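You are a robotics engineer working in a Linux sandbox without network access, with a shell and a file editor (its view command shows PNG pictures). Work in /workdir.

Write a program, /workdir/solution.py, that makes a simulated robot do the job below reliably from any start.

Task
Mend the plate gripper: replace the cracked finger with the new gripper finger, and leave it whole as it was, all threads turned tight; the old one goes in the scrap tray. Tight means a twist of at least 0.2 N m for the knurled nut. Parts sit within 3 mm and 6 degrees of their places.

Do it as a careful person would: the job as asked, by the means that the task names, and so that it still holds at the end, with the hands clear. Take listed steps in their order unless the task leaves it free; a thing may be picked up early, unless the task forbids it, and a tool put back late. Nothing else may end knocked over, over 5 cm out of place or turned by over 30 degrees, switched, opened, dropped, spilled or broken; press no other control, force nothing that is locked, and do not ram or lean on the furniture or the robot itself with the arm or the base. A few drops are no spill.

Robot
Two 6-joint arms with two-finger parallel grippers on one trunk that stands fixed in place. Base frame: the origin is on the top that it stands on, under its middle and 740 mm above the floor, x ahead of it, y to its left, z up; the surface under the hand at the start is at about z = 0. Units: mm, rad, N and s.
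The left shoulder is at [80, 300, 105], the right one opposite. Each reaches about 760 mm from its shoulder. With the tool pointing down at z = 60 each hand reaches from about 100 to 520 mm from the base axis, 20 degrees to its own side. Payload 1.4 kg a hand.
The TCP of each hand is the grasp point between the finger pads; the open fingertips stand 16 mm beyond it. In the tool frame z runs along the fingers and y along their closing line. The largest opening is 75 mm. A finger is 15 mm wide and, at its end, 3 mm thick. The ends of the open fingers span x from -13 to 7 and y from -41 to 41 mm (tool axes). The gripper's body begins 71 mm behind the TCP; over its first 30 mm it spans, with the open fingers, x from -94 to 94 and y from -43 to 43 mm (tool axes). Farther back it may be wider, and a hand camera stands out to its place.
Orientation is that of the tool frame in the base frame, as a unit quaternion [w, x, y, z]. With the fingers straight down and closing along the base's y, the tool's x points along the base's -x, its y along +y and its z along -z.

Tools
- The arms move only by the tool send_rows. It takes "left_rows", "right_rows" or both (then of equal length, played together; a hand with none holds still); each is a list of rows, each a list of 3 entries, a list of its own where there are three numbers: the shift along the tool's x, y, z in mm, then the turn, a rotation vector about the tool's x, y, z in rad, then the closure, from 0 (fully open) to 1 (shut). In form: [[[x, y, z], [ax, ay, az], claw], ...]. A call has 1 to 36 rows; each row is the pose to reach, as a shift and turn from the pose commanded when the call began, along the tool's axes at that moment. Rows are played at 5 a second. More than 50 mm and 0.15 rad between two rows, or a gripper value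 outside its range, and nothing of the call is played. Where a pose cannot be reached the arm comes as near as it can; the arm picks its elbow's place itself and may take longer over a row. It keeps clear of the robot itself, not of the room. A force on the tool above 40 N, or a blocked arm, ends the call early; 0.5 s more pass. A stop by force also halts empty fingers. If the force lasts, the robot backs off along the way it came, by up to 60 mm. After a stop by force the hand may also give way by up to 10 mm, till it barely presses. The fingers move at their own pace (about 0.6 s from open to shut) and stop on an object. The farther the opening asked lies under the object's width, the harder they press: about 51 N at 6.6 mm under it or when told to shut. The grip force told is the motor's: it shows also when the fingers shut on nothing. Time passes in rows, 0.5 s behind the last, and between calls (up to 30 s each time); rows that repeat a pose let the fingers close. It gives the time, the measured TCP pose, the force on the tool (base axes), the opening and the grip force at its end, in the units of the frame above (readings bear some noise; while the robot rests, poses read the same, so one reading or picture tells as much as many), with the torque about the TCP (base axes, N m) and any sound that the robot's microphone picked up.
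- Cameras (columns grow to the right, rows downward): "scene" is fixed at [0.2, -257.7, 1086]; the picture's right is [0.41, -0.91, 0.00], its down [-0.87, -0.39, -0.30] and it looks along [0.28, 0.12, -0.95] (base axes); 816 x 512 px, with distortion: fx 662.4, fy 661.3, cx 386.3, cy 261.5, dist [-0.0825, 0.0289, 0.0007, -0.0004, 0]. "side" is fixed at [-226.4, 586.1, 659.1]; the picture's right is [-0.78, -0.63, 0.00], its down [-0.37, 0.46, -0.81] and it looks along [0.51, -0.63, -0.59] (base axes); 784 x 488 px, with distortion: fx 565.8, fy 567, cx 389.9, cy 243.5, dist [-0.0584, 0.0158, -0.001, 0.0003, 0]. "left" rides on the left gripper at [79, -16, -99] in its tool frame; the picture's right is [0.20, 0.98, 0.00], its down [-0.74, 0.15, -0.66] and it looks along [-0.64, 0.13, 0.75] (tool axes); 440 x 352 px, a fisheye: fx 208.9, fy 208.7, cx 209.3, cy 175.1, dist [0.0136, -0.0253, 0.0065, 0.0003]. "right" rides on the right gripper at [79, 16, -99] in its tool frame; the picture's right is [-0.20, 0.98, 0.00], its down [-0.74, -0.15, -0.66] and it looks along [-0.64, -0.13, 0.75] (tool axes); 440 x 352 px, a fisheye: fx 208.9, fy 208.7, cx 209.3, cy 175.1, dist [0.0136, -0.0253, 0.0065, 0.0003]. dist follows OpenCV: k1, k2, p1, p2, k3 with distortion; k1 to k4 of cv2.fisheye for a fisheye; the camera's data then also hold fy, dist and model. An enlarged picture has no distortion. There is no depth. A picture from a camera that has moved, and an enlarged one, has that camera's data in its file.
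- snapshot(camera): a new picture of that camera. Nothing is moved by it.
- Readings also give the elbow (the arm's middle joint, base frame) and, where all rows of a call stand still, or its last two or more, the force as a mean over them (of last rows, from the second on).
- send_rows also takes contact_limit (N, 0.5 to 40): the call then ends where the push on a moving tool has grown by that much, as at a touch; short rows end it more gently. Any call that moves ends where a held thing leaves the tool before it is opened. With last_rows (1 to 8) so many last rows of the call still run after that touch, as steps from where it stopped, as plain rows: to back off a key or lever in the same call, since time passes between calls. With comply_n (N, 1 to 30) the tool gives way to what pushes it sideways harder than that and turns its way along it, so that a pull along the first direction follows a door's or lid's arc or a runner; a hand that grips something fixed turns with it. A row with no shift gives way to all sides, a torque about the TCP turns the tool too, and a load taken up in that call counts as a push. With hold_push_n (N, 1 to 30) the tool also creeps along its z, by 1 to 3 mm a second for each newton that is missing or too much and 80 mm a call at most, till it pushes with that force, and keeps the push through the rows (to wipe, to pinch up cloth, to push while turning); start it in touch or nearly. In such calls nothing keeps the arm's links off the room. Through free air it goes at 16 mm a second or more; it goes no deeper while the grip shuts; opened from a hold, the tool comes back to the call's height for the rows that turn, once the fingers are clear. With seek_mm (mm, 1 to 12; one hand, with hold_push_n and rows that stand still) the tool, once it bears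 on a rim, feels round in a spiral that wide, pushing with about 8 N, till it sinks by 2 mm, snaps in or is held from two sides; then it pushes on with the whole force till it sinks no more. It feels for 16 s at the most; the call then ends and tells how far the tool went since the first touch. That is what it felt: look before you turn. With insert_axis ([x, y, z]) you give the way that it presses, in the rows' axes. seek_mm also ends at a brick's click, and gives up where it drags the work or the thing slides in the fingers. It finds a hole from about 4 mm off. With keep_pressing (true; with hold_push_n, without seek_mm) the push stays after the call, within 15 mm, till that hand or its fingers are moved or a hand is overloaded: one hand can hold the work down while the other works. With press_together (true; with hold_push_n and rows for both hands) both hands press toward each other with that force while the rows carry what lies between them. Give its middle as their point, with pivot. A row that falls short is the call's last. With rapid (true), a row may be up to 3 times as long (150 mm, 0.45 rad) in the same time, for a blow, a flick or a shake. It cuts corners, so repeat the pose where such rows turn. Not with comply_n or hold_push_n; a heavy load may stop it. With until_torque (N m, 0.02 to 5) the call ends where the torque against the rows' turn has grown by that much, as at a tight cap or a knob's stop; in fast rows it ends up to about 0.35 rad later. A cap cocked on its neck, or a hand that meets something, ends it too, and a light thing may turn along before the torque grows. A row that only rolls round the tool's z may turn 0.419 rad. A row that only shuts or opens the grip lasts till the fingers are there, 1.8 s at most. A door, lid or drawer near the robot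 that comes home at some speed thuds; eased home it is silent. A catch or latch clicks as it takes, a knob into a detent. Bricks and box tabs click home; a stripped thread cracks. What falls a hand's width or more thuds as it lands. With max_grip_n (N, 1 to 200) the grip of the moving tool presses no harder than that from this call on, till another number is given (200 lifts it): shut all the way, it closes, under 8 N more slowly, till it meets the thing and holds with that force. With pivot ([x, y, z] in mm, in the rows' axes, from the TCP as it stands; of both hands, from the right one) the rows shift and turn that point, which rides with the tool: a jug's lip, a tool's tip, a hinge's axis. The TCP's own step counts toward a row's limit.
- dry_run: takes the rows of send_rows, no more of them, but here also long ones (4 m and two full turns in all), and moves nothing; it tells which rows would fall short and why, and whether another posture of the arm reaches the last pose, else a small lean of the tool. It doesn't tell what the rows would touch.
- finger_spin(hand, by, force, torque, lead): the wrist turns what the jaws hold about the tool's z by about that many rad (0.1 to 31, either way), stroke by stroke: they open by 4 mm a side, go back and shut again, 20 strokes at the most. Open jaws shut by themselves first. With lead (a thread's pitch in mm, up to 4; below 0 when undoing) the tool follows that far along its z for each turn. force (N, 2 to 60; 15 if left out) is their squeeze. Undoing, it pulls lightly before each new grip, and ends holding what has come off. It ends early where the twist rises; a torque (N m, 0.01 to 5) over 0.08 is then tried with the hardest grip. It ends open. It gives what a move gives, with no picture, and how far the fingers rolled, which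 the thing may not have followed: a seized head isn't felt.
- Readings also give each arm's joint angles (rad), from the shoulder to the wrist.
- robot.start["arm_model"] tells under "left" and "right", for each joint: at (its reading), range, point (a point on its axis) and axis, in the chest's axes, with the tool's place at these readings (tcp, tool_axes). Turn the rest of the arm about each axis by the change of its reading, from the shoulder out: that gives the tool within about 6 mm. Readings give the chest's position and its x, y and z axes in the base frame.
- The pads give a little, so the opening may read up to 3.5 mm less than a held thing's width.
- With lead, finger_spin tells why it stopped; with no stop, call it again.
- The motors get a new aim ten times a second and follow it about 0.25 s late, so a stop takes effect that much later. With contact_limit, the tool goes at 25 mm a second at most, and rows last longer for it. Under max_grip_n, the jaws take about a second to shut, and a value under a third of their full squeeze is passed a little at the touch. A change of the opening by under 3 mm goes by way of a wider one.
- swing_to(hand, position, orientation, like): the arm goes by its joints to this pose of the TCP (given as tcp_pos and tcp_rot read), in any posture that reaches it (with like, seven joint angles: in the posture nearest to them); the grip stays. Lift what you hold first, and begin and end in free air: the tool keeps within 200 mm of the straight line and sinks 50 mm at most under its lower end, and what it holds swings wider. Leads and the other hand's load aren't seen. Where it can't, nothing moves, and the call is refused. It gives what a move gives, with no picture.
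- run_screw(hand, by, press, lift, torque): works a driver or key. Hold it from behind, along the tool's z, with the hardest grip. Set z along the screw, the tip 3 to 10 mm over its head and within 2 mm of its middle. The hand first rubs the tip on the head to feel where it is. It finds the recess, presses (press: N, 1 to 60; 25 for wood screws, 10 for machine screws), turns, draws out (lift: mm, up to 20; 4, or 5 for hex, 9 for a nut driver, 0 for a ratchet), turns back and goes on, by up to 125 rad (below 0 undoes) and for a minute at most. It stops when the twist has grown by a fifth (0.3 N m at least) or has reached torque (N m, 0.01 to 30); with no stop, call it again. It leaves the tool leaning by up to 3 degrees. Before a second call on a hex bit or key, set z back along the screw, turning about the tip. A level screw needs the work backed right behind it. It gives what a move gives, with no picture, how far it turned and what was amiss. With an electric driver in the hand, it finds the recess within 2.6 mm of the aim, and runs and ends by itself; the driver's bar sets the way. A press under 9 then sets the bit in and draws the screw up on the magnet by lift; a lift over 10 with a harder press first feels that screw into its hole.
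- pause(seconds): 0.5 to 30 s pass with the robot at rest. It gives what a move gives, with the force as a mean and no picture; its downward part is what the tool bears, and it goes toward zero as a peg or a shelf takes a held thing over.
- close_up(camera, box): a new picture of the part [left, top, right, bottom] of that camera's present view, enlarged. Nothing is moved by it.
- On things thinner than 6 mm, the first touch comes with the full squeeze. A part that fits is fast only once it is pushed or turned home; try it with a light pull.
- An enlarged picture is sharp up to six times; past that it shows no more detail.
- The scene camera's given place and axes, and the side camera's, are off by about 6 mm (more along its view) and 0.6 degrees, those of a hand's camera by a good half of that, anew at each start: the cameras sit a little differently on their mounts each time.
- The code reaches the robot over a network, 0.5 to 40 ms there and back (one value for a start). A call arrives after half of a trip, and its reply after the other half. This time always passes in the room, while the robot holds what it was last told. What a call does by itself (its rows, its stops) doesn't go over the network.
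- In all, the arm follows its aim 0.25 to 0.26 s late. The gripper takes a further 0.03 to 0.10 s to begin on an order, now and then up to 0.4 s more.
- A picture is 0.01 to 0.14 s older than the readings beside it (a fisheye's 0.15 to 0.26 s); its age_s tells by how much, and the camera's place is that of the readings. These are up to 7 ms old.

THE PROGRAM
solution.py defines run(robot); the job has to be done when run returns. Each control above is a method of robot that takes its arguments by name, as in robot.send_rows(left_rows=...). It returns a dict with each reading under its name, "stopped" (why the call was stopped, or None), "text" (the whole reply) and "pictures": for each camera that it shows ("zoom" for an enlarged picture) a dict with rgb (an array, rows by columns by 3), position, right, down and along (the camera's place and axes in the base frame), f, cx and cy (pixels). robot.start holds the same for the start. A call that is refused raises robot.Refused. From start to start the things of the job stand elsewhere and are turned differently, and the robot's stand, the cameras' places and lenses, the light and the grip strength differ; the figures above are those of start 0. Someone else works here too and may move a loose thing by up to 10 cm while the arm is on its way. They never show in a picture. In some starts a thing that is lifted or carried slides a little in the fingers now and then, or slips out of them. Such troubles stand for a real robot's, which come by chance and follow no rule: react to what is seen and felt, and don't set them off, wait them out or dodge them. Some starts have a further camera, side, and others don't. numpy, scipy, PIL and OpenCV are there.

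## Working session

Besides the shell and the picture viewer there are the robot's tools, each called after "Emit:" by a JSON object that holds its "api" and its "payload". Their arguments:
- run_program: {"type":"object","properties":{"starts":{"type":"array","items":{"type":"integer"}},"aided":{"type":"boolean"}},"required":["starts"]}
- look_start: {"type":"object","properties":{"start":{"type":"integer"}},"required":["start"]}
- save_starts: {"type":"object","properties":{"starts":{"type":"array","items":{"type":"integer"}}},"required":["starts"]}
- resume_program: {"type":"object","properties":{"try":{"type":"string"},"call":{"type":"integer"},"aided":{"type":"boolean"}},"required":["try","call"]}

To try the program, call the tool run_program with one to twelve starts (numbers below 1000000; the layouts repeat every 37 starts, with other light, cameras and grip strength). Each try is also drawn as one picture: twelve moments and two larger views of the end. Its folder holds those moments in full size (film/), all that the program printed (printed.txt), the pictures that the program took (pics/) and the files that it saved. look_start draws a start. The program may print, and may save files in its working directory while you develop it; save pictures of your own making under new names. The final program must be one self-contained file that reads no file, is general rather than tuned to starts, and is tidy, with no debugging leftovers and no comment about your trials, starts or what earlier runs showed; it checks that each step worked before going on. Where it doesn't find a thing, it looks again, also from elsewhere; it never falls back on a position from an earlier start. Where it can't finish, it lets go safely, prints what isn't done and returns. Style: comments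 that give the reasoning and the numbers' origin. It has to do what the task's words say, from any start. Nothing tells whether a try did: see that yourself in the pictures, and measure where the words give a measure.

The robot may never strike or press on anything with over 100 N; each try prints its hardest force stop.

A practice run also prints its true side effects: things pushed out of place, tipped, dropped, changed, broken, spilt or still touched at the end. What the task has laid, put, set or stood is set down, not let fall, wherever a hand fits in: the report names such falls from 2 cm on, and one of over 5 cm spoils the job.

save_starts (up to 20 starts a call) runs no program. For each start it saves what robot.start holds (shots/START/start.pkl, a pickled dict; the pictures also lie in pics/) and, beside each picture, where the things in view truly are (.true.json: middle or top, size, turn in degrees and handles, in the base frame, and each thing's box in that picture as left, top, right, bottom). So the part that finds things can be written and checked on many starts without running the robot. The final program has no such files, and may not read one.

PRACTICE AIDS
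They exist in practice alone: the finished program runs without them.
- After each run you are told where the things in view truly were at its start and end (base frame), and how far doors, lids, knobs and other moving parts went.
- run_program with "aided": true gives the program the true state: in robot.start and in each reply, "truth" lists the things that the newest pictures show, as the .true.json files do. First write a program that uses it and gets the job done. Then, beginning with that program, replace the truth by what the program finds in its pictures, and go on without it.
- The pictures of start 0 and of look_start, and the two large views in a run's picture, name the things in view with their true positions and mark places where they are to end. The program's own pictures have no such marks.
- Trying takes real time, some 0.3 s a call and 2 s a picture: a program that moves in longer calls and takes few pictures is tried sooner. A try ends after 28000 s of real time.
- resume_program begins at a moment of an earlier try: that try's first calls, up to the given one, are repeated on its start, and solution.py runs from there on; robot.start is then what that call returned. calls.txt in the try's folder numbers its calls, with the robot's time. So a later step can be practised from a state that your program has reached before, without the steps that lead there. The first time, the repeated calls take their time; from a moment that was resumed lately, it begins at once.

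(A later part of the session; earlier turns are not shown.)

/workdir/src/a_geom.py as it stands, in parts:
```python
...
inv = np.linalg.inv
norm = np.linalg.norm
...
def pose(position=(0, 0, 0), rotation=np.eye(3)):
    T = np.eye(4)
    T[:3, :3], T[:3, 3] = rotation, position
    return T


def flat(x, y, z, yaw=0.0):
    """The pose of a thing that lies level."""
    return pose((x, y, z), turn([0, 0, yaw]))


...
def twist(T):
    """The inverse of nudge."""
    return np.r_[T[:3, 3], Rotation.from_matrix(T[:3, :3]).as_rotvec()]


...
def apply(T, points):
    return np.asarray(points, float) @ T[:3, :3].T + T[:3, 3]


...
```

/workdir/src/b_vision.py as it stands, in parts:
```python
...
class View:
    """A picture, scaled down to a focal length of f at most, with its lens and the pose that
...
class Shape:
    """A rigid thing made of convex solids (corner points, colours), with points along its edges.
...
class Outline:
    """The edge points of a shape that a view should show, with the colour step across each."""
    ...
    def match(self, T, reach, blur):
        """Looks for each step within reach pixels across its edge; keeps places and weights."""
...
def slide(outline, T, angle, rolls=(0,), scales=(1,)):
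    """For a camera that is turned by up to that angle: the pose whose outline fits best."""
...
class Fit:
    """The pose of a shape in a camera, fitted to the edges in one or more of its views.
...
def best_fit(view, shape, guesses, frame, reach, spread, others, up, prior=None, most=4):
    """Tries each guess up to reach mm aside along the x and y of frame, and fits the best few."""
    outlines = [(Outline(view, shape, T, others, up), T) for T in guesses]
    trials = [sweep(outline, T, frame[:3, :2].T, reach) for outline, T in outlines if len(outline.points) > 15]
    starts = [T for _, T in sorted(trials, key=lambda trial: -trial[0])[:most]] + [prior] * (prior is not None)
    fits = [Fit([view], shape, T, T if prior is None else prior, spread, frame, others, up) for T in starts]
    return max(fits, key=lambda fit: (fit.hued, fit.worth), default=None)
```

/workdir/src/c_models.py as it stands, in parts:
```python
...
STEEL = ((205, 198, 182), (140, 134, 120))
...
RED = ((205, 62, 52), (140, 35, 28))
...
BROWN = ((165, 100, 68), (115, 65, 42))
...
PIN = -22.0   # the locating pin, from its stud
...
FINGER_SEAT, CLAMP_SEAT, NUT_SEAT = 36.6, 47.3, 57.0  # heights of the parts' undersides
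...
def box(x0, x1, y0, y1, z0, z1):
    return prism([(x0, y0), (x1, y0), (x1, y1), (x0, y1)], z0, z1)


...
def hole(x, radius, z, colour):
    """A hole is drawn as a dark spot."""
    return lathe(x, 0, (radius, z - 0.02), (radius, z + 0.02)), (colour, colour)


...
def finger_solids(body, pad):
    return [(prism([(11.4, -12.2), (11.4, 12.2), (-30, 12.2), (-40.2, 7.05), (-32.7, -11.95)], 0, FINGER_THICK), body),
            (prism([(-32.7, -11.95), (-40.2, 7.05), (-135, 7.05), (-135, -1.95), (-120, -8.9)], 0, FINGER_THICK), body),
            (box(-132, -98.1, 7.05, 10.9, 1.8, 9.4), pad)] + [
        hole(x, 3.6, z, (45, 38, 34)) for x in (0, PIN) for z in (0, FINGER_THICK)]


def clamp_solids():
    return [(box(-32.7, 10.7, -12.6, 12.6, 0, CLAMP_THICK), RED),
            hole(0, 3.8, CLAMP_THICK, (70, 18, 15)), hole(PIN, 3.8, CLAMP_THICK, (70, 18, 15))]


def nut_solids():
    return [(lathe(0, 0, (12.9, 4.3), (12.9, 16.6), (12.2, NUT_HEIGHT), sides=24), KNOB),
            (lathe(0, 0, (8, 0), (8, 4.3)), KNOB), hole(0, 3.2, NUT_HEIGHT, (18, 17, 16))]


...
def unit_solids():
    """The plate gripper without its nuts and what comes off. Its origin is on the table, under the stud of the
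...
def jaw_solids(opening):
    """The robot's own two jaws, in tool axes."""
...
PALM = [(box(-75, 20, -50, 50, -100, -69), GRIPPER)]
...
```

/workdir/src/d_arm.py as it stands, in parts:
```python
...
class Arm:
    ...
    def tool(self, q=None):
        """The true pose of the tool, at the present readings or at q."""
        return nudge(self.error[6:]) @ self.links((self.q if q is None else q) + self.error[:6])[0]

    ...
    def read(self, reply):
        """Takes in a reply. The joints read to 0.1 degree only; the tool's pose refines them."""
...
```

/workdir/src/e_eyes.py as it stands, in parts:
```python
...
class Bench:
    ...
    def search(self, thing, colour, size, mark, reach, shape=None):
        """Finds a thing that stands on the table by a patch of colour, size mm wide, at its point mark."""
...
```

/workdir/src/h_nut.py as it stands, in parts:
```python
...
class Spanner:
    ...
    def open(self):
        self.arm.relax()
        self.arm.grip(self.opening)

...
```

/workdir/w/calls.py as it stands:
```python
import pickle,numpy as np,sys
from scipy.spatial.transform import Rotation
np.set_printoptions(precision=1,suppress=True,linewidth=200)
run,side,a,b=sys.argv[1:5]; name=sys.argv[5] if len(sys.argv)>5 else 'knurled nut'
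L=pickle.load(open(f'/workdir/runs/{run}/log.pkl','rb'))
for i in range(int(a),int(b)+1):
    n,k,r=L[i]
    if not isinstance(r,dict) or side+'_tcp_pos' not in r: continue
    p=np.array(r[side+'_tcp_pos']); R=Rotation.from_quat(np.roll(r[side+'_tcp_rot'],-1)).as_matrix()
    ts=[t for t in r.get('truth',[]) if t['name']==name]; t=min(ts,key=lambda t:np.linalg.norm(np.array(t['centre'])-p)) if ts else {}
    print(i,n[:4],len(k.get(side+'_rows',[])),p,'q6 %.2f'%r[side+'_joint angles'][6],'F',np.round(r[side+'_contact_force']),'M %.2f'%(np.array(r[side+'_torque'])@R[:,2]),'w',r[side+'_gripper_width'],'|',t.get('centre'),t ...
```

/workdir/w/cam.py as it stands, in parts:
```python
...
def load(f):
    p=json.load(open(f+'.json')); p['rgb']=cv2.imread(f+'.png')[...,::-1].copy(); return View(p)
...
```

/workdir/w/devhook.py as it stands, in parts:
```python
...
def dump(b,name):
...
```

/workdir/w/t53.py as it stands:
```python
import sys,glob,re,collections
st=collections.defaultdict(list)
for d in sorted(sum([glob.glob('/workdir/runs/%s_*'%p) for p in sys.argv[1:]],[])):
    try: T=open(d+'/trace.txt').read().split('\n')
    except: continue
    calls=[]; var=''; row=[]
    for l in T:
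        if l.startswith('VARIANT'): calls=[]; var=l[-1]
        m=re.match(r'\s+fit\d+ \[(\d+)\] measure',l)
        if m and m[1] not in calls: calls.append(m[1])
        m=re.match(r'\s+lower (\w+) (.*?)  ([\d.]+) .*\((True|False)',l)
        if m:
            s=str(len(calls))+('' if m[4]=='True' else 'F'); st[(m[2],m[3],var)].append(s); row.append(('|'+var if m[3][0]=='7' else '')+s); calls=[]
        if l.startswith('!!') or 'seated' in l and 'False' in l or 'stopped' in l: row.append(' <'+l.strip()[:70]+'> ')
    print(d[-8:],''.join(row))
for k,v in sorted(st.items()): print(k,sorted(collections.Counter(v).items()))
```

Emit:
{"api": "run_program", "payload": {"starts": [151,188,225,262,299,139,156,157,158,159], "aided": true}}

```text
start 151: the program ran to its end; ended at 1031 s after 782 calls; force stops 0; side effects: none; picture: runs/046_start151/film.png
truly, at the start (base frame, mm): gripper finger middle [379.0, 34.0, 42.0], turned -135.0 degrees; finger clamp middle [343.0, 70.0, 52.0], turned 45.0 degrees; gripper finger middle [576.0, 91.0, 23.0], turned 43.0 degrees; finger clamp middle [425.0, 152.0, 52.0], turned 45.0 degrees; knurled nut middle [335.0, 78.0, 65.0], turned 45.0 degrees; knurled nut middle [417.0, 160.0, 65.0], turned 45.0 degrees; cracked finger middle [461.0, 116.0, 42.0], turned 45.0 degrees; scrap top [218.0, 27.0, 4.0], turned 62.0 degrees; leaflet middle [453.0, 511.0, 133.0], turned 32.0 degrees; spares rest middle [575.0, 92.0, 9.0], turned 43.0 degrees; scrap tray middle [218.0, 27.0, 15.0], turned 62.0 degrees
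truly, at the end (base frame, mm): gripper finger middle [379.0, 34.0, 42.0], turned -135.0 degrees; finger clamp middle [343.0, 70.0, 52.0], turned 45.0 degrees; gripper finger middle [576.0, 91.0, 23.0], turned 43.0 degrees; finger clamp middle [346.0, -62.0, 5.0], turned 43.0 degrees; knurled nut middle [335.0, 78.0, 65.0], turned 45.0 degrees; knurled nut middle [432.0, 278.0, 9.0], turned 101.0 degrees; cracked finger middle [461.0, 116.0, 42.0], turned 45.0 degrees; scrap top [218.0, 27.0, 4.0], turned 62.0 degrees; leaflet middle [453.0, 511.0, 133.0], turned 32.0 degrees; scrap tray middle [218.0, 27.0, 15.0], turned 62.0 degrees; spares rest middle [575.0, 92.0, 9.0], turned 43.0 degrees
Not done: the cracked finger is not in the tray; the new finger is not fitted; the knurled

start 188: the program ran to its end; ended at 1033 s after 795 calls; force stops 0; side effects: none; picture: runs/046_start188/film.png
truly, at the start (base frame, mm): gripper finger middle [379.0, 34.0, 42.0], turned -135.0 degrees; finger clamp middle [343.0, 70.0, 52.0], turned 45.0 degrees; gripper finger middle [576.0, 91.0, 23.0], turned 43.0 degrees; finger clamp middle [425.0, 152.0, 52.0], turned 45.0 degrees; knurled nut middle [335.0, 78.0, 65.0], turned 45.0 degrees; knurled nut middle [417.0, 160.0, 65.0], turned 45.0 degrees; cracked finger middle [461.0, 116.0, 42.0], turned 45.0 degrees; scrap top [218.0, 27.0, 4.0], turned 62.0 degrees; leaflet middle [453.0, 511.0, 133.0], turned 32.0 degrees; spares rest middle [575.0, 92.0, 9.0], turned 43.0 degrees; scrap tray middle [218.0, 27.0, 15.0], turned 62.0 degrees
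truly, at the end (base frame, mm): gripper finger middle [379.0, 34.0, 42.0], turned -135.0 degrees; finger clamp middle [343.0, 70.0, 52.0], turned 45.0 degrees; gripper finger middle [576.0, 91.0, 23.0], turned 43.0 degrees; finger clamp middle [363.0, -90.0, 5.0], turned 44.0 degrees; knurled nut middle [335.0, 78.0, 65.0], turned 45.0 degrees; knurled nut middle [421.0, 272.0, 9.0], turned -68.0 degrees; cracked finger middle [461.0, 116.0, 42.0], turned 45.0 degrees; scrap top [218.0, 27.0, 4.0], turned 62.0 degrees; leaflet middle [453.0, 511.0, 133.0], turned 32.0 degrees; scrap tray middle [218.0, 27.0, 15.0], turned 62.0 degrees; spares rest middle [575.0, 92.0, 9.0], turned 43.0 degrees
Not done: the cracked finger is not in the tray; the new finger is not fitted; the knurled

start 225: the program ran to its end; ended at 1024 s after 795 calls; force stops 0; side effects: none; picture: runs/046_start225/film.png
truly, at the start (base frame, mm): gripper finger middle [379.0, 34.0, 42.0], turned -135.0 degrees; finger clamp middle [343.0, 70.0, 52.0], turned 45.0 degrees; gripper finger middle [576.0, 91.0, 23.0], turned 43.0 degrees; finger clamp middle [425.0, 152.0, 52.0], turned 45.0 degrees; knurled nut middle [335.0, 78.0, 65.0], turned 45.0 degrees; knurled nut middle [417.0, 160.0, 65.0], turned 45.0 degrees; cracked finger middle [461.0, 116.0, 42.0], turned 45.0 degrees; scrap top [218.0, 27.0, 4.0], turned 62.0 degrees; leaflet middle [453.0, 511.0, 133.0], turned 32.0 degrees; spares rest middle [575.0, 92.0, 9.0], turned 43.0 degrees; scrap tray middle [218.0, 27.0, 15.0], turned 62.0 degrees
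truly, at the end (base frame, mm): gripper finger middle [379.0, 34.0, 42.0], turned -135.0 degrees; finger clamp middle [343.0, 70.0, 52.0], turned 45.0 degrees; gripper finger middle [576.0, 91.0, 23.0], turned 43.0 degrees; finger clamp middle [238.0, -123.0, 5.0], turned 103.0 degrees; knurled nut middle [335.0, 78.0, 65.0], turned 45.0 degrees; knurled nut middle [450.0, 259.0, 9.0], turned 72.0 degrees; cracked finger middle [460.0, 116.0, 42.0], turned 44.0 degrees; scrap top [218.0, 27.0, 4.0], turned 62.0 degrees; leaflet middle [453.0, 511.0, 133.0], turned 32.0 degrees; scrap tray middle [218.0, 27.0, 15.0], turned 62.0 degrees; spares rest middle [575.0, 92.0, 9.0], turned 43.0 degrees
Not done: the cracked finger is not in the tray; the new finger is not fitted; the knurled

start 262: the program ran to its end; ended at 1062 s after 834 calls; force stops 1, the hardest at 40 N; side effects: none; picture: runs/046_start262/film.png
truly, at the start (base frame, mm): gripper finger middle [379.0, 34.0, 42.0], turned -135.0 degrees; finger clamp middle [343.0, 70.0, 52.0], turned 45.0 degrees; gripper finger middle [576.0, 91.0, 23.0], turned 43.0 degrees; finger clamp middle [425.0, 152.0, 52.0], turned 45.0 degrees; knurled nut middle [335.0, 78.0, 65.0], turned 45.0 degrees; knurled nut middle [417.0, 160.0, 65.0], turned 45.0 degrees; cracked finger middle [461.0, 116.0, 42.0], turned 45.0 degrees; scrap top [218.0, 27.0, 4.0], turned 62.0 degrees; leaflet middle [453.0, 511.0, 133.0], turned 32.0 degrees; spares rest middle [575.0, 92.0, 9.0], turned 43.0 degrees; scrap tray middle [218.0, 27.0, 15.0], turned 62.0 degrees
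truly, at the end (base frame, mm): gripper finger middle [379.0, 34.0, 42.0], turned -135.0 degrees; finger clamp middle [343.0, 70.0, 52.0], turned 45.0 degrees; gripper finger middle [576.0, 91.0, 23.0], turned 43.0 degrees; finger clamp middle [425.0, 152.0, 52.0], turned 46.0 degrees; knurled nut middle [335.0, 78.0, 65.0], turned 45.0 degrees; knurled nut middle [437.0, 264.0, 9.0], turned 99.0 degrees; cracked finger middle [461.0, 116.0, 42.0], turned 44.0 degrees; scrap top [218.0, 27.0, 4.0], turned 62.0 degrees; leaflet middle [453.0, 511.0, 133.0], turned 32.0 degrees; scrap tray middle [218.0, 27.0, 15.0], turned 62.0 degrees; spares rest middle [575.0, 92.0, 9.0], turned 43.0 degrees
Not done: the cracked finger is not in the tray; the new finger is not fitted; the knurled

start 299: the program ran to its end; ended at 1036 s after 793 calls; force stops 0; side effects: none; picture: runs/046_start299/film.png
truly, at the start (base frame, mm): gripper finger middle [379.0, 34.0, 42.0], turned -135.0 degrees; finger clamp middle [343.0, 70.0, 52.0], turned 45.0 degrees; gripper finger middle [576.0, 91.0, 23.0], turned 43.0 degrees; finger clamp middle [425.0, 152.0, 52.0], turned 45.0 degrees; knurled nut middle [335.0, 78.0, 65.0], turned 45.0 degrees; knurled nut middle [417.0, 160.0, 65.0], turned 45.0 degrees; cracked finger middle [461.0, 116.0, 42.0], turned 45.0 degrees; scrap top [218.0, 27.0, 4.0], turned 62.0 degrees; leaflet middle [453.0, 511.0, 133.0], turned 32.0 degrees; spares rest middle [575.0, 92.0, 9.0], turned 43.0 degrees; scrap tray middle [218.0, 27.0, 15.0], turned 62.0 degrees
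truly, at the end (base frame, mm): gripper finger middle [379.0, 34.0, 42.0], turned -135.0 degrees; finger clamp middle [343.0, 70.0, 52.0], turned 45.0 degrees; gripper finger middle [576.0, 91.0, 23.0], turned 43.0 degrees; finger clamp middle [352.0, -74.0, 5.0], turned 15.0 degrees; knurled nut middle [335.0, 78.0, 65.0], turned 45.0 degrees; knurled nut middle [427.0, 267.0, 9.0], turned 154.0 degrees; cracked finger middle [461.0, 116.0, 42.0], turned 45.0 degrees; scrap top [218.0, 27.0, 4.0], turned 62.0 degrees; scrap tray middle [218.0, 27.0, 15.0], turned 62.0 degrees; leaflet middle [453.0, 511.0, 133.0], turned 32.0 degrees; spares rest middle [575.0, 92.0, 9.0], turned 43.0 degrees
Not done: the cracked finger is not in the tray; the new finger is not fitted; the knurled

start 139: the program ran to its end; ended at 1052 s after 780 calls; force stops 0; side effects: none; picture: runs/046_start139/film.png
truly, at the start (base frame, mm): gripper finger middle [157.0, 158.0, 42.0], turned 90.0 degrees; finger clamp middle [207.0, 158.0, 52.0], turned -90.0 degrees; gripper finger middle [167.0, -82.0, 23.0], turned -120.0 degrees; finger clamp middle [207.0, 42.0, 52.0], turned -90.0 degrees; knurled nut middle [218.0, 158.0, 65.0], turned -90.0 degrees; knurled nut middle [218.0, 42.0, 65.0], turned -90.0 degrees; cracked finger middle [157.0, 42.0, 42.0], turned -90.0 degrees; scrap top [262.0, 303.0, 4.0], turned -94.0 degrees; scrap tray middle [262.0, 303.0, 15.0], turned -94.0 degrees; leaflet middle [453.0, -179.0, 133.0], turned -100.0 degrees; spares rest middle [169.0, -83.0, 9.0], turned -120.0 degrees
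truly, at the end (base frame, mm): gripper finger middle [157.0, 158.0, 42.0], turned 90.0 degrees; finger clamp middle [207.0, 158.0, 52.0], turned -90.0 degrees; gripper finger middle [167.0, -82.0, 23.0], turned -120.0 degrees; finger clamp middle [207.0, 42.0, 52.0], turned -90.0 degrees; knurled nut middle [218.0, 158.0, 65.0], turned -90.0 degrees; knurled nut middle [286.0, -50.0, 9.0], turned 90.0 degrees; cracked finger middle [157.0, 42.0, 42.0], turned -91.0 degrees; scrap top [262.0, 303.0, 4.0], turned -94.0 degrees; scrap tray middle [262.0, 303.0, 15.0], turned -94.0 degrees
Not done: the cracked finger is not in the tray; the new finger is not fitted; the knurled

start 156: the program ran to its end; ended at 1036 s after 840 calls; force stops 0; side effects: none; picture: runs/046_start156/film.png
truly, at the start (base frame, mm): gripper finger middle [257.0, 8.0, 42.0], turned 90.0 degrees; finger clamp middle [307.0, 8.0, 52.0], turned -90.0 degrees; gripper finger middle [296.0, -204.0, 23.0], turned -103.0 degrees; finger clamp middle [307.0, -108.0, 52.0], turned -90.0 degrees; knurled nut middle [318.0, 8.0, 65.0], turned -90.0 degrees; knurled nut middle [318.0, -108.0, 65.0], turned -90.0 degrees; cracked finger middle [257.0, -108.0, 42.0], turned -90.0 degrees; scrap top [282.0, 146.0, 4.0], turned -96.0 degrees; leaflet middle [562.0, -344.0, 133.0], turned -98.0 degrees; spares rest middle [297.0, -204.0, 9.0], turned -103.0 degrees; scrap tray middle [282.0, 146.0, 15.0], turned -96.0 degrees
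truly, at the end (base frame, mm): gripper finger middle [257.0, 8.0, 42.0], turned 90.0 degrees; finger clamp middle [307.0, 8.0, 52.0], turned -90.0 degrees; gripper finger middle [296.0, -204.0, 23.0], turned -103.0 degrees; finger clamp middle [307.0, -108.0, 52.0], turned -91.0 degrees; knurled nut middle [318.0, 8.0, 65.0], turned -90.0 degrees; knurled nut middle [306.0, -295.0, 9.0], turned -57.0 degrees; cracked finger middle [257.0, -107.0, 42.0], turned -91.0 degrees; scrap top [282.0, 146.0, 4.0], turned -96.0 degrees; spares rest middle [297.0, -204.0, 9.0], turned -103.0 degrees; scrap tray middle [282.0, 146.0, 15.0], turned -96.0 degrees
Not done: the cracked finger is not in the tray; the new finger is not fitted; the knurled

start 157: the program ran to its end; ended at 1019 s after 791 calls; force stops 0; side effects: none; picture: runs/046_start157/film.png
truly, at the start (base frame, mm): gripper finger middle [257.0, 8.0, 42.0], turned 90.0 degrees; finger clamp middle [307.0, 8.0, 52.0], turned -90.0 degrees; gripper finger middle [192.0, -204.0, 23.0], turned -110.0 degrees; finger clamp middle [307.0, -108.0, 52.0], turned -90.0 degrees; knurled nut middle [318.0, 8.0, 65.0], turned -90.0 degrees; knurled nut middle [318.0, -108.0, 65.0], turned -90.0 degrees; cracked finger middle [257.0, -108.0, 42.0], turned -90.0 degrees; scrap top [237.0, 150.0, 4.0], turned -83.0 degrees; leaflet middle [575.0, -224.0, 133.0], turned -95.0 degrees; scrap tray middle [237.0, 150.0, 15.0], turned -83.0 degrees; spares rest middle [194.0, -205.0, 9.0], turned -110.0 degrees
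truly, at the end (base frame, mm): gripper finger middle [257.0, 8.0, 42.0], turned 90.0 degrees; finger clamp middle [307.0, 8.0, 52.0], turned -90.0 degrees; gripper finger middle [192.0, -204.0, 23.0], turned -110.0 degrees; finger clamp middle [401.0, -199.0, 5.0], turned 0.0 degrees; knurled nut middle [318.0, 8.0, 65.0], turned -90.0 degrees; knurled nut middle [337.0, -197.0, 9.0], turned -68.0 degrees; cracked finger middle [257.0, -107.0, 42.0], turned -91.0 degrees; scrap top [237.0, 150.0, 4.0], turned -83.0 degrees; spares rest middle [194.0, -205.0, 9.0], turned -110.0 degrees; scrap tray middle [237.0, 150.0, 15.0], turned -83.0 degrees
Not done: the cracked finger is not in the tray; the new finger is not fitted; the knurled

start 158: the program ran to its end; ended at 1010 s after 830 calls; force stops 0; side effects: none; picture: runs/046_start158/film.png
truly, at the start (base frame, mm): gripper finger middle [257.0, 8.0, 42.0], turned 90.0 degrees; finger clamp middle [307.0, 8.0, 52.0], turned -90.0 degrees; gripper finger middle [221.0, -217.0, 23.0], turned -68.0 degrees; finger clamp middle [307.0, -108.0, 52.0], turned -90.0 degrees; knurled nut middle [318.0, 8.0, 65.0], turned -90.0 degrees; knurled nut middle [318.0, -108.0, 65.0], turned -90.0 degrees; cracked finger middle [257.0, -108.0, 42.0], turned -90.0 degrees; scrap top [272.0, 186.0, 4.0], turned -73.0 degrees; spares rest middle [222.0, -216.0, 9.0], turned -68.0 degrees; scrap tray middle [272.0, 186.0, 15.0], turned -73.0 degrees; leaflet middle [511.0, -404.0, 133.0], turned -79.0 degrees
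truly, at the end (base frame, mm): gripper finger middle [257.0, 8.0, 42.0], turned 90.0 degrees; finger clamp middle [307.0, 8.0, 52.0], turned -90.0 degrees; gripper finger middle [221.0, -217.0, 23.0], turned -68.0 degrees; finger clamp middle [307.0, -108.0, 52.0], turned -90.0 degrees; knurled nut middle [318.0, 8.0, 65.0], turned -90.0 degrees; knurled nut middle [312.0, -268.0, 9.0], turned -58.0 degrees; cracked finger middle [257.0, -108.0, 42.0], turned -90.0 degrees; scrap top [272.0, 186.0, 4.0], turned -73.0 degrees; spares rest middle [222.0, -216.0, 9.0], turned -68.0 degrees; scrap tray middle [272.0, 186.0, 15.0], turned -73.0 degrees; leaflet middle [511.0, -404.0, 133.0], turned -79.0 degrees
Not done: the cracked finger is not in the tray; the new finger is not fitted; the knurled

start 159: the program ran to its end; ended at 1032 s after 839 calls; force stops 0; side effects: none; picture: runs/046_start159/film.png
truly, at the start (base frame, mm): gripper finger middle [207.0, 108.0, 42.0], turned 90.0 degrees; finger clamp middle [257.0, 108.0, 52.0], turned -90.0 degrees; gripper finger middle [114.0, -94.0, 23.0], turned -94.0 degrees; finger clamp middle [257.0, -8.0, 52.0], turned -90.0 degrees; knurled nut middle [268.0, 108.0, 65.0], turned -90.0 degrees; knurled nut middle [268.0, -8.0, 65.0], turned -90.0 degrees; cracked finger middle [207.0, -8.0, 42.0], turned -90.0 degrees; scrap top [265.0, 225.0, 4.0], turned -92.0 degrees; leaflet middle [530.0, -111.0, 133.0], turned -103.0 degrees; scrap tray middle [265.0, 225.0, 15.0], turned -92.0 degrees; spares rest middle [116.0, -95.0, 9.0], turned -94.0 degrees
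truly, at the end (base frame, mm): gripper finger middle [207.0, 108.0, 42.0], turned 90.0 degrees; finger clamp middle [257.0, 108.0, 52.0], turned -90.0 degrees; gripper finger middle [114.0, -94.0, 23.0], turned -94.0 degrees; finger clamp middle [257.0, -8.0, 52.0], turned -91.0 degrees; knurled nut middle [268.0, 108.0, 65.0], turned -90.0 degrees; knurled nut middle [267.0, -88.0, 9.0], turned 95.0 degrees; cracked finger middle [207.0, -9.0, 42.0], turned -89.0 degrees; scrap top [265.0, 225.0, 4.0], turned -92.0 degrees; scrap tray middle [265.0, 225.0, 15.0], turned -92.0 degrees; spares rest middle [116.0, -95.0, 9.0], turned -94.0 degrees
Not done: the cracked finger is not in the tray; the new finger is not fitted; the knurled
```

```bash
cd /workdir; python3 w/t53.py 046; python3 - <<'E'
import pickle,re,numpy as np
for l in open('/workdir/runs/046_start262/trace.txt'):
    if 'the force o' in l: print(l[:150]); i=int(re.search(r'\[(\d+)\]',l)[1])
import os; os.system(f'python3 w/calls.py 046_start262 left {i-6} {i+2} clamp | cut -c1-150')
E
```

```text
start139 |B21|A21|B11|A11|B11|A11|B21|A31|B11|A51
start151 |B22|A11|B15F|A11|B12|A11|B15F|A11|B52
start156 |B11|A11|B12|A22|B12|A11|B22|A11|B21|A21|B11
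start157 |B23|A32|B11|A31|B11|A32|B21|A32|B21
start158 |B11|A11|B11|A11|B11|A21|B21|A12|B11|A13|B22
start159 |B22|A21|B31|A41|B12|A31|B12|A41|B11|A12
start188  <[113] ('send_rows', 214.2, ['stopped in row 18 (left hand): the held t>  <!! Lost [] in undo_nut check_grip t 218.7>  <[138] ('send_rows', 256.8, ['stopped in row 18 (left hand): the held t>  <!! Lost [] in undo_nut check_grip t 261.6> |B25F|A21|B21|A11|B11|A41|B31|A11
start225 |B12|A21|B11|A22|B31|A12|B21|A11|B42
start262 |B32|A1 <[260] ('send_rows', 385.8, ['stopped in row 7 (left hand): the force o> 1|B41|A51|B15F|A52|B25F|A35F|B23
start299 |B42|A5F|B21|A11|B11|A51|B32|A21|B21
('clamp', '56.00', 'A') [('1', 32), ('2', 9), ('3', 1), ('5F', 1)]
('clamp', '56.00', 'B') [('1', 29), ('2', 15), ('3', 2), ('5F', 5)]
('clamp', '70.00', 'A') [('1', 20), ('2', 9), ('3', 7), ('4', 3), ('5', 4), ('5F', 1)]
('clamp', '70.00', 'B') [('1', 24), ('2', 18), ('3', 5), ('4', 3), ('5', 1)]
255 send 3 [425.7 152.4  88.3] q6 -0.41 F [ 1. -0. -4.] M 0.06 w 24.9 | None None   
256 send 5 [425.9 152.4  77. ] q6 -0.42 F [ 0. -2.  2.] M -0.11 w 24.9 | None None   
257 paus 0 [425.9 152.4  76.9] q6 -0.42 F [-1. -0.  3.] M -0.13 w 24.9 | None None   
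260 send 7 [425.4 151.2  63.9] q6 -0.41 F [-0. -0.  1.] M 0.01 w 24.9 | None None  row 7  force on t
261 swin 0 [425.5 151.3  64.1] q6 -0.41 F [-1.  0.  0.] M 0.01 w 24.9 | None None   
262 paus 0 [425.5 151.3  64.1] q6 -0.41 F [-1.  1. -1.] M 0.03 w 24.9 | None None   
   [260] ('send_rows', 385.8, ['stopped in row 7 (left hand): the force on the tool passed its limit at 40 N (the readings are from after the stop); t
```

```bash
cd /workdir; cat > w/t55.py <<'E'
import sys,glob,pickle,re,collections,numpy as np
src=''.join(open(f).read() for f in sorted(glob.glob('/workdir/src/[a-z]_*.py'))); exec(src)
np.set_printoptions(precision=1,suppress=True,linewidth=200)
for d in sys.argv[2:]:
    d='/workdir/runs/'+d
    L=pickle.load(open(d+'/log.pkl','rb')); inside=False
    for l in open(d+'/trace.txt'):
        if l.startswith('VARIANT'): inside=l[-2]; idx=[]
        m=re.match(r'\s+fit\d+ \[(\d+)\] measure clamp',l)
        if m and inside and int(m[1]) not in idx: idx.append(int(m[1]))
        m=re.match(r'\s+lower (\w+) (.*?)  ([\d.]+) .*\((True|False)',l)
        if m:
            if m[3]==sys.argv[1] and len(idx)>=4:
                print(d[-8:],inside,m[4])
                for i in idx:
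                    r=L[i][2]; p=L[i-2][2]; side=m[1]; tcp=np.array(p[side+'_tcp_pos']); th=dict(r['_things'])
                    est=twist(inv(th['plate gripper']@flat(0,0,CLAMP_SEAT))@th['clamp']); est[3:]=np.degrees(est[3:])
                    ts=[t for t in r.get('truth',[]) if t['name']=='finger clamp']
                    t=min(ts,key=lambda t:np.linalg.norm(np.array(t['centre'])-tcp))
                    print('  ',i,'tcp',tcp,'F',np.round(p[side+'_contact_force']),'est',est,'true',t['centre'],t['yaw'],t.get('tilt'))
            inside=False
E
python3 w/t55.py 56.00 046_start151 046_start262 046_start188
```

```text
start151 B False
   324 tcp [424.5 153.3  70.1] F [ 1. -2.  2.] est [ 0.8  0.7  8.2 -0.8  1.2 -0.1] true [425.0, 152.0, 58.0] 44.0 2
   330 tcp [424.8 153.   63.3] F [ 5. -1. 12.] est [ 2.9  0.5  3.   0.3 -1.   0.1] true [425.0, 152.0, 52.0] 44.0 1
   336 tcp [424.4 150.8  63. ] F [ 2.  1. 14.] est [ 7.3  3.   9.1  0.4 -2.1  0.2] true [425.0, 152.0, 52.0] 45.0 1
   342 tcp [424.  150.8  63. ] F [-0.  2. 14.] est [ 8.8  0.8  8.9 -0.5 -3.  -1.2] true [425.0, 152.0, 52.0] 42.0 1
   348 tcp [424.2 151.1  63. ] F [ 2.  0. 15.] est [ 9.8  0.8  8.8 -0.7 -3.2 -0.8] true [425.0, 152.0, 52.0] 42.0 1
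start151 B False
   591 tcp [423.7 153.9  63.2] F [-0. -2.  9.] est [ 2.4  0.2  2.1 -0.3 -0.1  0.1] true [425.0, 152.0, 52.0] 45.0 0
   597 tcp [424.9 153.1  63.4] F [-0. -0. 13.] est [ 8.1  0.8  9.7 -0.1 -2.3 -0.8] true [425.0, 152.0, 52.0] 43.0 1
   603 tcp [423.8 151.6  63.3] F [ 2. -1. 14.] est [ 8.4  3.   8.3 -0.1 -2.8 -0.9] true [425.0, 152.0, 53.0] 42.0 1
   609 tcp [423.7 150.9  62.9] F [ 1.  2. 13.] est [ 9.4  2.1  8.8 -0.3 -3.1  0.2] true [425.0, 152.0, 52.0] 43.0 1
   615 tcp [423.9 151.1  63.1] F [-1.  1. 13.] est [ 9.8  0.9  9.1 -0.8 -3.2 -0.8] true [425.0, 152.0, 52.0] 42.0 1
start262 B False
   493 tcp [426.2 150.6  73.1] F [ 1. -0. 10.] est [-0.4  0.5  9.8 -0.4  0.5 -0.2] true [425.0, 151.0, 62.0] 45.0 0
   499 tcp [426.4 151.3  70.2] F [ 4. -2.  3.] est [-2.  -0.8  6.  -0.7  1.8 -1.1] true [425.0, 152.0, 58.0] 43.0 1
   505 tcp [426.5 149.4  64. ] F [ 3. -0. 11.] est [ 2.6  1.4  4.2  0.1 -0.6  0.9] true [425.0, 152.0, 53.0] 46.0 2
   511 tcp [426.5 148.7  63.8] F [-3.  2. 11.] est [ 7.9  0.8  8.7 -0.5 -2.7 -1.4] true [425.0, 152.0, 53.0] 42.0 2
   517 tcp [426.9 149.   63.5] F [ 1.  1. 14.] est [ 9.   0.5  8.4 -0.4 -2.8 -0.6] true [425.0, 152.0, 52.0] 42.0 1
start262 B False
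   666 tcp [426.7 150.3  73. ] F [-8.  4.  5.] est [-2.7  0.5  6.9 -0.   1.  -0. ] true [426.0, 153.0, 62.0] 45.0 1
   672 tcp [426.1 149.4  69.8] F [ 0. -0.  2.] est [-1.7 -1.   5.9 -0.9  1.5 -2. ] true [425.0, 152.0, 58.0] 43.0 1
   678 tcp [426.5 148.7  65.2] F [3. 0. 3.] est [ 2.4  0.4  5.  -0.5 -0.1  1.2] true [425.0, 152.0, 53.0] 46.0 2
   684 tcp [426.7 148.1  63.8] F [ 1.  0. 13.] est [ 8.   0.9  7.8 -0.3 -3.  -1.1] true [425.0, 152.0, 53.0] 43.0 2
   690 tcp [426.7 148.3  63.6] F [-0.  2. 14.] est [ 8.8  1.4  8.7  0.  -2.8  0.2] true [425.0, 152.0, 53.0] 44.0 2
start262 A False
   745 tcp [423.  153.2  74.6] F [-5.  3. 10.] est [-0.8  0.8  9.  -0.4  1.1  0.2] true [426.0, 152.0, 62.0] 45.0 1
   751 tcp [423.1 152.9  74.6] F [ 4. -0. 15.] est [-0.7 -0.9 10.7 -0.7  0.4 -1.6] true [425.0, 151.0, 62.0] 42.0 0
   757 tcp [422.1 152.6  74.4] F [-2.  2. 11.] est [-0.4  0.6 10.4 -0.5  0.7  0.8] true [425.0, 151.0, 62.0] 45.0 1
   763 tcp [422.1 152.1  74.6] F [ 3.  1. 15.] est [-0.6  0.4 10.8 -0.6  0.9  0.3] true [425.0, 151.0, 62.0] 45.0 1
   769 tcp [422.4 152.4  74.6] F [ 2. -1. 14.] est [-0.5 -0.6 10.7 -0.7  0.7 -0.2] true [425.0, 151.0, 62.0] 44.0 1
start188 B False
   247 tcp [426.9 149.9  64.7] F [ 7. -3.  4.] est [ 1.6  0.4  1.6  0.2 -0.3  0.4] true [425.0, 153.0, 52.0] 45.0 0
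   253 tcp [427.1 147.7  63.4] F [-1.  2. 12.] est [ 7.2  1.5  8.   0.5 -2.3 -1.2] true [425.0, 152.0, 52.0] 43.0 1
   259 tcp [427.5 147.4  63.4] F [ 3.  2. 14.] est [ 7.8  1.3  9.3  0.3 -2.4  1. ] true [426.0, 152.0, 52.0] 45.0 1
   265 tcp [427.  147.9  63.6] F [ 2.  1. 13.] est [10.1  0.2  9.2 -0.5 -3.1 -1.1] true [425.0, 152.0, 52.0] 42.0 1
   271 tcp [427.4 147.9  63.5] F [-1.  0. 12.] est [10.2  1.1  9.  -0.3 -3.4 -0.5] true [425.0, 152.0, 52.0] 42.0 1
```

```bash
cd /workdir; python3 w/calls.py 046_start151 left 316 331 clamp | cut -c1-150; python3 - <<'E'
import json
for t in json.load(open('/workdir/shots/0/pics/000_scene.true.json')) if 0 else []: pass
import glob
f=glob.glob('/workdir/shots/0/pics/*scene*.true.json')[0]; d=json.load(open(f)); d=d if isinstance(d,list) else list(d.values())[0]
for t in d: print({k:t[k] for k in t if k in('name','size')})
E
cat > w/t56.py <<'E'
import sys,glob,pickle,re,collections,numpy as np
src=''.join(open(f).read() for f in sorted(glob.glob('/workdir/src/[a-z]_*.py'))); exec(src)
np.set_printoptions(precision=2,suppress=True,linewidth=200)
U=Shape(unit_solids(),3.0); F=Shape(finger_solids(STEEL,BROWN),2.0,True); N=Shape(nut_solids(),2.0,True)
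cases=[]
for d in sorted(glob.glob('/workdir/runs/04[56]_*')):
    L=pickle.load(open(d+'/log.pkl','rb')); got=collections.Counter()
    idx=sorted({int(m[1]) for l in open(d+'/trace.txt') for m in [re.match(r'\s+fit\d+ \[(\d+)\] measure clamp',l)] if m})
    for i in idx:
        if L[i][0]!='snapshot' or L[i-1][0]!='close_up': continue
        r=L[i][2]; side=L[i][1]['camera']; tool,eye,op=r['_arms'][0 if side=='right' else 1]; th=dict(r['_things']); cam=tool@eye
        ts=[t for t in r.get('truth',[]) if t['name']=='finger clamp']; c=apply(th['clamp'],[-11,0,5])
        if not ts: continue
        t=min(ts,key=lambda t:norm(np.array(t['centre'])-c))
        if norm(np.array(t['centre'])-c)>60 or t['centre'][2] not in (5,52,62,75) or (t.get('tilt') or 0)>1: continue
        kind=('held' if op<27 else 'free')+str(int(t['centre'][2]))
        if got[kind]>=1 or kind=='held5': continue
        got[kind]+=1
        T=inv(cam)@th['clamp']; z=View(L[i-1][2]['pictures']['zoom'],T[2,3]/0.5); v=View(r['pictures'][side])
        jaws=[(Shape(jaw_solids(op)+PALM,500),inv(eye))]
        def rest(cam): return [(F,inv(cam)@th['cracked finger']),(N,inv(cam)@th['other knurled nut'])]
        prior=inv(cam)@th['plate gripper']; C=Shape(clamp_solids(),2.0,True); others=jaws+rest(cam)+[(C,T)]
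        o=Outline(v,U,prior,others,prior[:3,2])
        if len(o.points)<200: continue
        f=Fit([v,z],U,slide(o,prior,0.04),prior,[20]*3+[.1]*3,prior,others,prior[:3,2])
        if f.share<0.65: continue
        cam2=th['plate gripper']@inv(f.T)
        cases.append((kind,d[-8:],z,T if op<27 else inv(cam2)@th['clamp'],cam2,jaws+rest(cam2)+[(U,f.T)],{5:0,52:47.3,62:57,75:70.2}[t['centre'][2]]))
pickle.dump([(k,n,z.__dict__,T,c,[(s.__dict__,P) for s,P in o],h) for k,n,z,T,c,o,h in cases],open('/workdir/w/cl.pkl','wb'))
print(collections.Counter(c[0] for c in cases))
E
python3 w/t56.py
cat > w/t57.py <<'E'
import sys,glob,pickle,re,collections,numpy as np
src=''.join(open(f).read() for f in sorted(glob.glob('/workdir/src/[a-z]_*.py'))); exec(src)
np.set_printoptions(precision=2,suppress=True,linewidth=200)
def mk(cls,d): o=cls.__new__(cls); o.__dict__.update(d); return o
cases=[(k,n,mk(View,z),T,c,[(mk(Shape,s),P) for s,P in o],h) for k,n,z,T,c,o,h in pickle.load(open('/workdir/w/cl.pkl','rb'))]
for dims in eval(sys.argv[1]):
    l,w,t,hr=dims
    C=Shape([(box(-11-l/2,-11+l/2,-w/2,w/2,0,t),RED),hole(0,hr,t,(70,18,15)),hole(PIN,hr,t,(70,18,15))],2.0,True)
    res=collections.defaultdict(list)
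    for k,n,z,T,cam,others,h in cases:
        f=best_fit(z,C,[T],inv(cam)@pose((cam@T)[:3,3]),6,[10]*3+[0.03]*3,others,cam[2,:3])
        if f and f.share>0.55: res[k+('L3' if int(n[5:])%37==3 else '')].append(((cam@f.T)[2,3]-h,f.share))
    print(dims,' '.join('%s %+.1f±%.1f/%.2f'%(k,np.median(np.array(v)[:,0]),np.std(np.array(v)[:,0]),np.mean(np.array(v)[:,1])) for k,v in sorted(res.items())))
E
python3 w/t57.py "[(43.4,25.2,9.7,3.8),(43.7,25.6,9.85,3.8),(44,26,10,3.8),(44,26,10,3.5),(43.4,25.8,9.7,3.8)]"
```

```text
316 send 3 [424.1 152.4  87.2] q6 -0.42 F [ 5. -2.  1.] M 0.07 w 25.0 | None None   
317 send 5 [423.9 154.1  73.7] q6 -0.43 F [-2. -1.  4.] M -0.05 w 25.0 | None None   
318 paus 0 [423.9 154.1  73.6] q6 -0.43 F [-2. -0.  4.] M -0.02 w 25.0 | None None   
321 send 6 [424.4 153.3  70.3] q6 -0.44 F [ 1. -1.  2.] M -0.11 w 25.0 | None None   
322 paus 0 [424.5 153.3  70.1] q6 -0.44 F [ 1. -2.  2.] M -0.13 w 25.0 | None None   
325 send 4 [424.3 151.3  68.6] q6 -0.43 F [-8.  3. -3.] M 0.10 w 25.0 | None None   
326 send 5 [424.7 153.1  63.3] q6 -0.43 F [ 4. -1. 11.] M 0.03 w 25.0 | None None   
327 send 10 [424.7 153.   63.4] q6 -0.44 F [ 4. -1. 12.] M 0.09 w 25.0 | None None   
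328 paus 0 [424.8 153.   63.3] q6 -0.43 F [ 5. -1. 12.] M 0.09 w 25.0 | None None   
331 send 6 [424.8 150.6  64.6] q6 -0.43 F [-12.   6.  -2.] M 0.09 w 25.0 | None None   
Counter({'free52': 22, 'held52': 22, 'held75': 22, 'held62': 21, 'free5': 10})
(43.4, 25.2, 9.7, 3.8) free5 +2.0±1.2/0.95 free52 +1.1±0.7/0.84 free52L3 +1.5±0.6/0.84 free5L3 -0.4±2.4/0.85 held52 +1.5±0.3/0.86 held52L3 +1.4±2.3/0.73 held62 +0.4±0.2/0.88 held62L3 +1.7±1.1/0.81 held75 +0.2±0.7/0.84 held75L3 +2.5±1.3/0.79
(43.7, 25.6, 9.85, 3.8) free5 +0.6±1.2/1.00 free52 -0.1±0.6/0.90 free52L3 -0.1±0.6/0.87 free5L3 -1.7±2.2/0.87 held52 +0.3±0.5/0.89 held52L3 +0.5±1.9/0.74 held62 -0.6±0.2/0.95 held62L3 +1.0±1.1/0.82 held75 -0.8±0.6/0.85 held75L3 +1.2±1.3/0.80
(44, 26, 10, 3.8) free5 -0.6±1.2/1.00 free52 -1.4±0.6/0.91 free52L3 -1.3±0.4/0.91 free5L3 -2.7±1.9/0.90 held52 -0.9±0.5/0.91 held52L3 -0.0±0.9/0.74 held62 -1.7±0.2/0.96 held62L3 +0.0±1.2/0.82 held75 -1.9±0.6/0.84 held75L3 -0.1±1.3/0.79
(44, 26, 10, 3.5) free5 -0.3±1.2/1.00 free52 -0.4±0.3/0.91 free52L3 -1.2±0.3/0.91 free5L3 -1.8±1.4/0.99 held52 -0.4±0.4/0.89 held52L3 +0.3±1.0/0.73 held62 -1.5±0.3/0.96 held62L3 +0.2±1.1/0.86 held75 -0.9±0.7/0.87 held75L3 -0.4±1.4/0.82
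(43.4, 25.8, 9.7, 3.8) free5 +2.0±1.0/0.97 free52 +0.9±0.4/0.85 free52L3 -0.1±0.3/0.87 free5L3 -0.3±1.3/0.87 held52 +1.0±0.3/0.87 held52L3 +1.0±0.8/0.72 held62 +0.2±0.2/0.93 held62L3 +1.0±1.3/0.78 held75 -0.2±0.4/0.84 held75L3 +1.2±1.1/0.79Traceback (most recent call last):
  File "<stdin>", line 5, in <module>
TypeError: 'float' object is not iterable
```

```bash
cd /workdir; python3 - <<'E'
import pickle,numpy as np
np.set_printoptions(precision=2,suppress=True,linewidth=200)
L=pickle.load(open('/workdir/runs/046_start151/log.pkl','rb'))
for i in (317,321,325):
    print(i,[ (np.round(r[0],1).tolist(),np.round(r[1],3).tolist()) for r in L[i][1]['left_rows']]); print(L[i][2]['left_joint angles'],L[i][2]['left_tcp_rot'],L[i][2]['clock'],L[i][2]['left_torque'])
print(L[321][2]['text'][:900])
E
python3 w/t57.py "[(43.8,25.8,9.9,3.5),(43.8,25.8,9.9,3.3),(43.7,25.9,9.8,3.4),(44,26,10,3.3),(43.8,26,9.7,3.4)]"
```

```text
317 [([8.8, 1.2, 17.9], [0.012, 0.06, 0.004]), ([9.6, 1.8, 21.2], [0.01, 0.058, 0.004]), ([11.4, 5.3, 24.2], [-0.004, 0.062, 0.017]), ([12.2, 5.9, 27.5], [-0.006, 0.06, 0.016]), ([12.2, 5.9, 27.5], [-0.006, 0.06, 0.016])]
[0.37, 0.415, 0.0, 1.51, 0.99, 1.435, -0.426] [0.115, 0.391, 0.911, -0.064] 457.3 [0.01, 0.08, 0.04]
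321 [([-5.4, -4.8, -15.6], [0.006, -0.044, 0.008]), ([-5.0, -4.6, -11.8], [0.008, -0.051, 0.009]), ([-4.6, -4.3, -8.1], [0.011, -0.058, 0.011]), ([-4.2, -4.0, -4.3], [0.014, -0.064, 0.013]), ([-3.8, -3.7, -0.5], [0.016, -0.071, 0.014]), ([-3.8, -3.7, -0.5], [0.016, -0.071, 0.014])]
[0.365, 0.379, 0.0, 1.581, 0.915, 1.419, -0.436] [0.136, 0.395, 0.906, -0.07] 460.6 [0.11, 0.11, 0.11]
325 [([-4.0, -3.8, -1.5], [0.004, 0.015, -0.015]), ([-6.7, -3.4, -1.8], [0.01, 0.021, -0.018]), ([-9.4, -3.0, -2.1], [0.016, 0.027, -0.021]), ([-9.4, -3.0, -2.1], [0.016, 0.027, -0.021])]
[0.368, 0.417, 0.0, 1.529, 0.965, 1.417, -0.433] [0.117, 0.395, 0.908, -0.072] 463.6 [0.04, -0.12, -0.07]
clock: 460.6
left_tcp_pos: [424.4, 153.3, 70.3]
left_tcp_rot: [0.136, 0.395, 0.906, -0.07]
left_contact_force: [0.8, -1.1, 2.5]
left_torque: [0.11, 0.11, 0.11]
left_gripper_width: 25.0
left_grip_force: 57.8
left_joint angles: [0.365, 0.379, 0.0, 1.581, 0.915, 1.419, -0.436]
left_elbow: [168.8, 255.9, 351.6]
right_tcp_pos: [99.0, -516.9, 123.4]
right_tcp_rot: [-0.004, 0.65, 0.76, 0.011]
right_contact_force: [-0.2, -1.0, 0.1]
right_torque: [-0.02, 0.02, -0.01]
right_gripper_width: 74.9
right_grip_force: 0.1
right_joint angles: [-1.405, -0.01, 0.0, 1.847, 1.326, 1.557, 0.01]
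right_elbow: [64.2, -314.7, 369.8]
left joints allow a turn about the tool's z of: [1.571, -2.618]
chest position: [-0.0, -0.0, 105.0]
chest axes: [[1.0, 0.0, 0.0], [0.0, 1.0, 0.0], [0.0, 0.0, 1.0]]
(43.8, 25.8, 9.9, 3.5) free5 +0.5±1.2/1.00 free52 +0.4±0.5/0.93 free52L3 -0.4±0.4/0.91 free5L3 -1.0±1.4/0.99 held52 +0.4±0.4/0.89 held52L3 +0.4±1.1/0.72 held62 -0.7±0.3/0.96 held62L3 +0.7±0.9/0.84 held75 -0.3±0.7/0.88 held75L3 +0.4±1.3/0.83
(43.8, 25.8, 9.9, 3.3) free5 +0.8±1.1/0.98 free52 +0.1±0.8/0.82 free52L3 -0.2±0.4/0.89 free5L3 -0.8±1.3/0.99 held52 +0.8±1.0/0.85 held52L3 +0.0±1.2/0.73 held62 -1.1±0.4/0.88 held62L3 +0.5±1.2/0.85 held75 -1.0±0.7/0.83 held75L3 -0.0±1.1/0.81
(43.7, 25.9, 9.8, 3.4) free5 +0.9±1.1/1.00 free52 +0.3±0.6/0.87 free52L3 -0.6±0.4/0.89 free5L3 -0.5±1.1/0.99 held52 +1.0±0.6/0.85 held52L3 +1.1±0.8/0.73 held62 -0.2±0.2/0.95 held62L3 +0.9±1.0/0.84 held75 -0.1±0.6/0.89 held75L3 +0.2±1.1/0.81
(44, 26, 10, 3.3) free5 +0.0±1.1/0.97 free52 -0.6±0.6/0.79 free52L3 -0.7±0.6/0.90 free5L3 -1.6±1.2/0.99 held52 +0.1±0.9/0.86 held52L3 -0.8±0.9/0.75 held62 -1.8±0.4/0.89 held62L3 -0.0±1.3/0.87 held75 -1.5±0.7/0.84 held75L3 -0.8±1.3/0.79
(43.8, 26, 9.7, 3.4) free5 +0.9±1.2/0.99 free52 +0.3±0.3/0.86 free52L3 -0.6±0.4/0.89 free5L3 -0.4±1.1/0.99 held52 +1.0±0.6/0.85 held52L3 +0.3±1.4/0.76 held62 -0.2±0.2/0.95 held62L3 +1.0±1.2/0.83 held75 -0.0±0.5/0.89 held75L3 +0.1±1.1/0.82
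```

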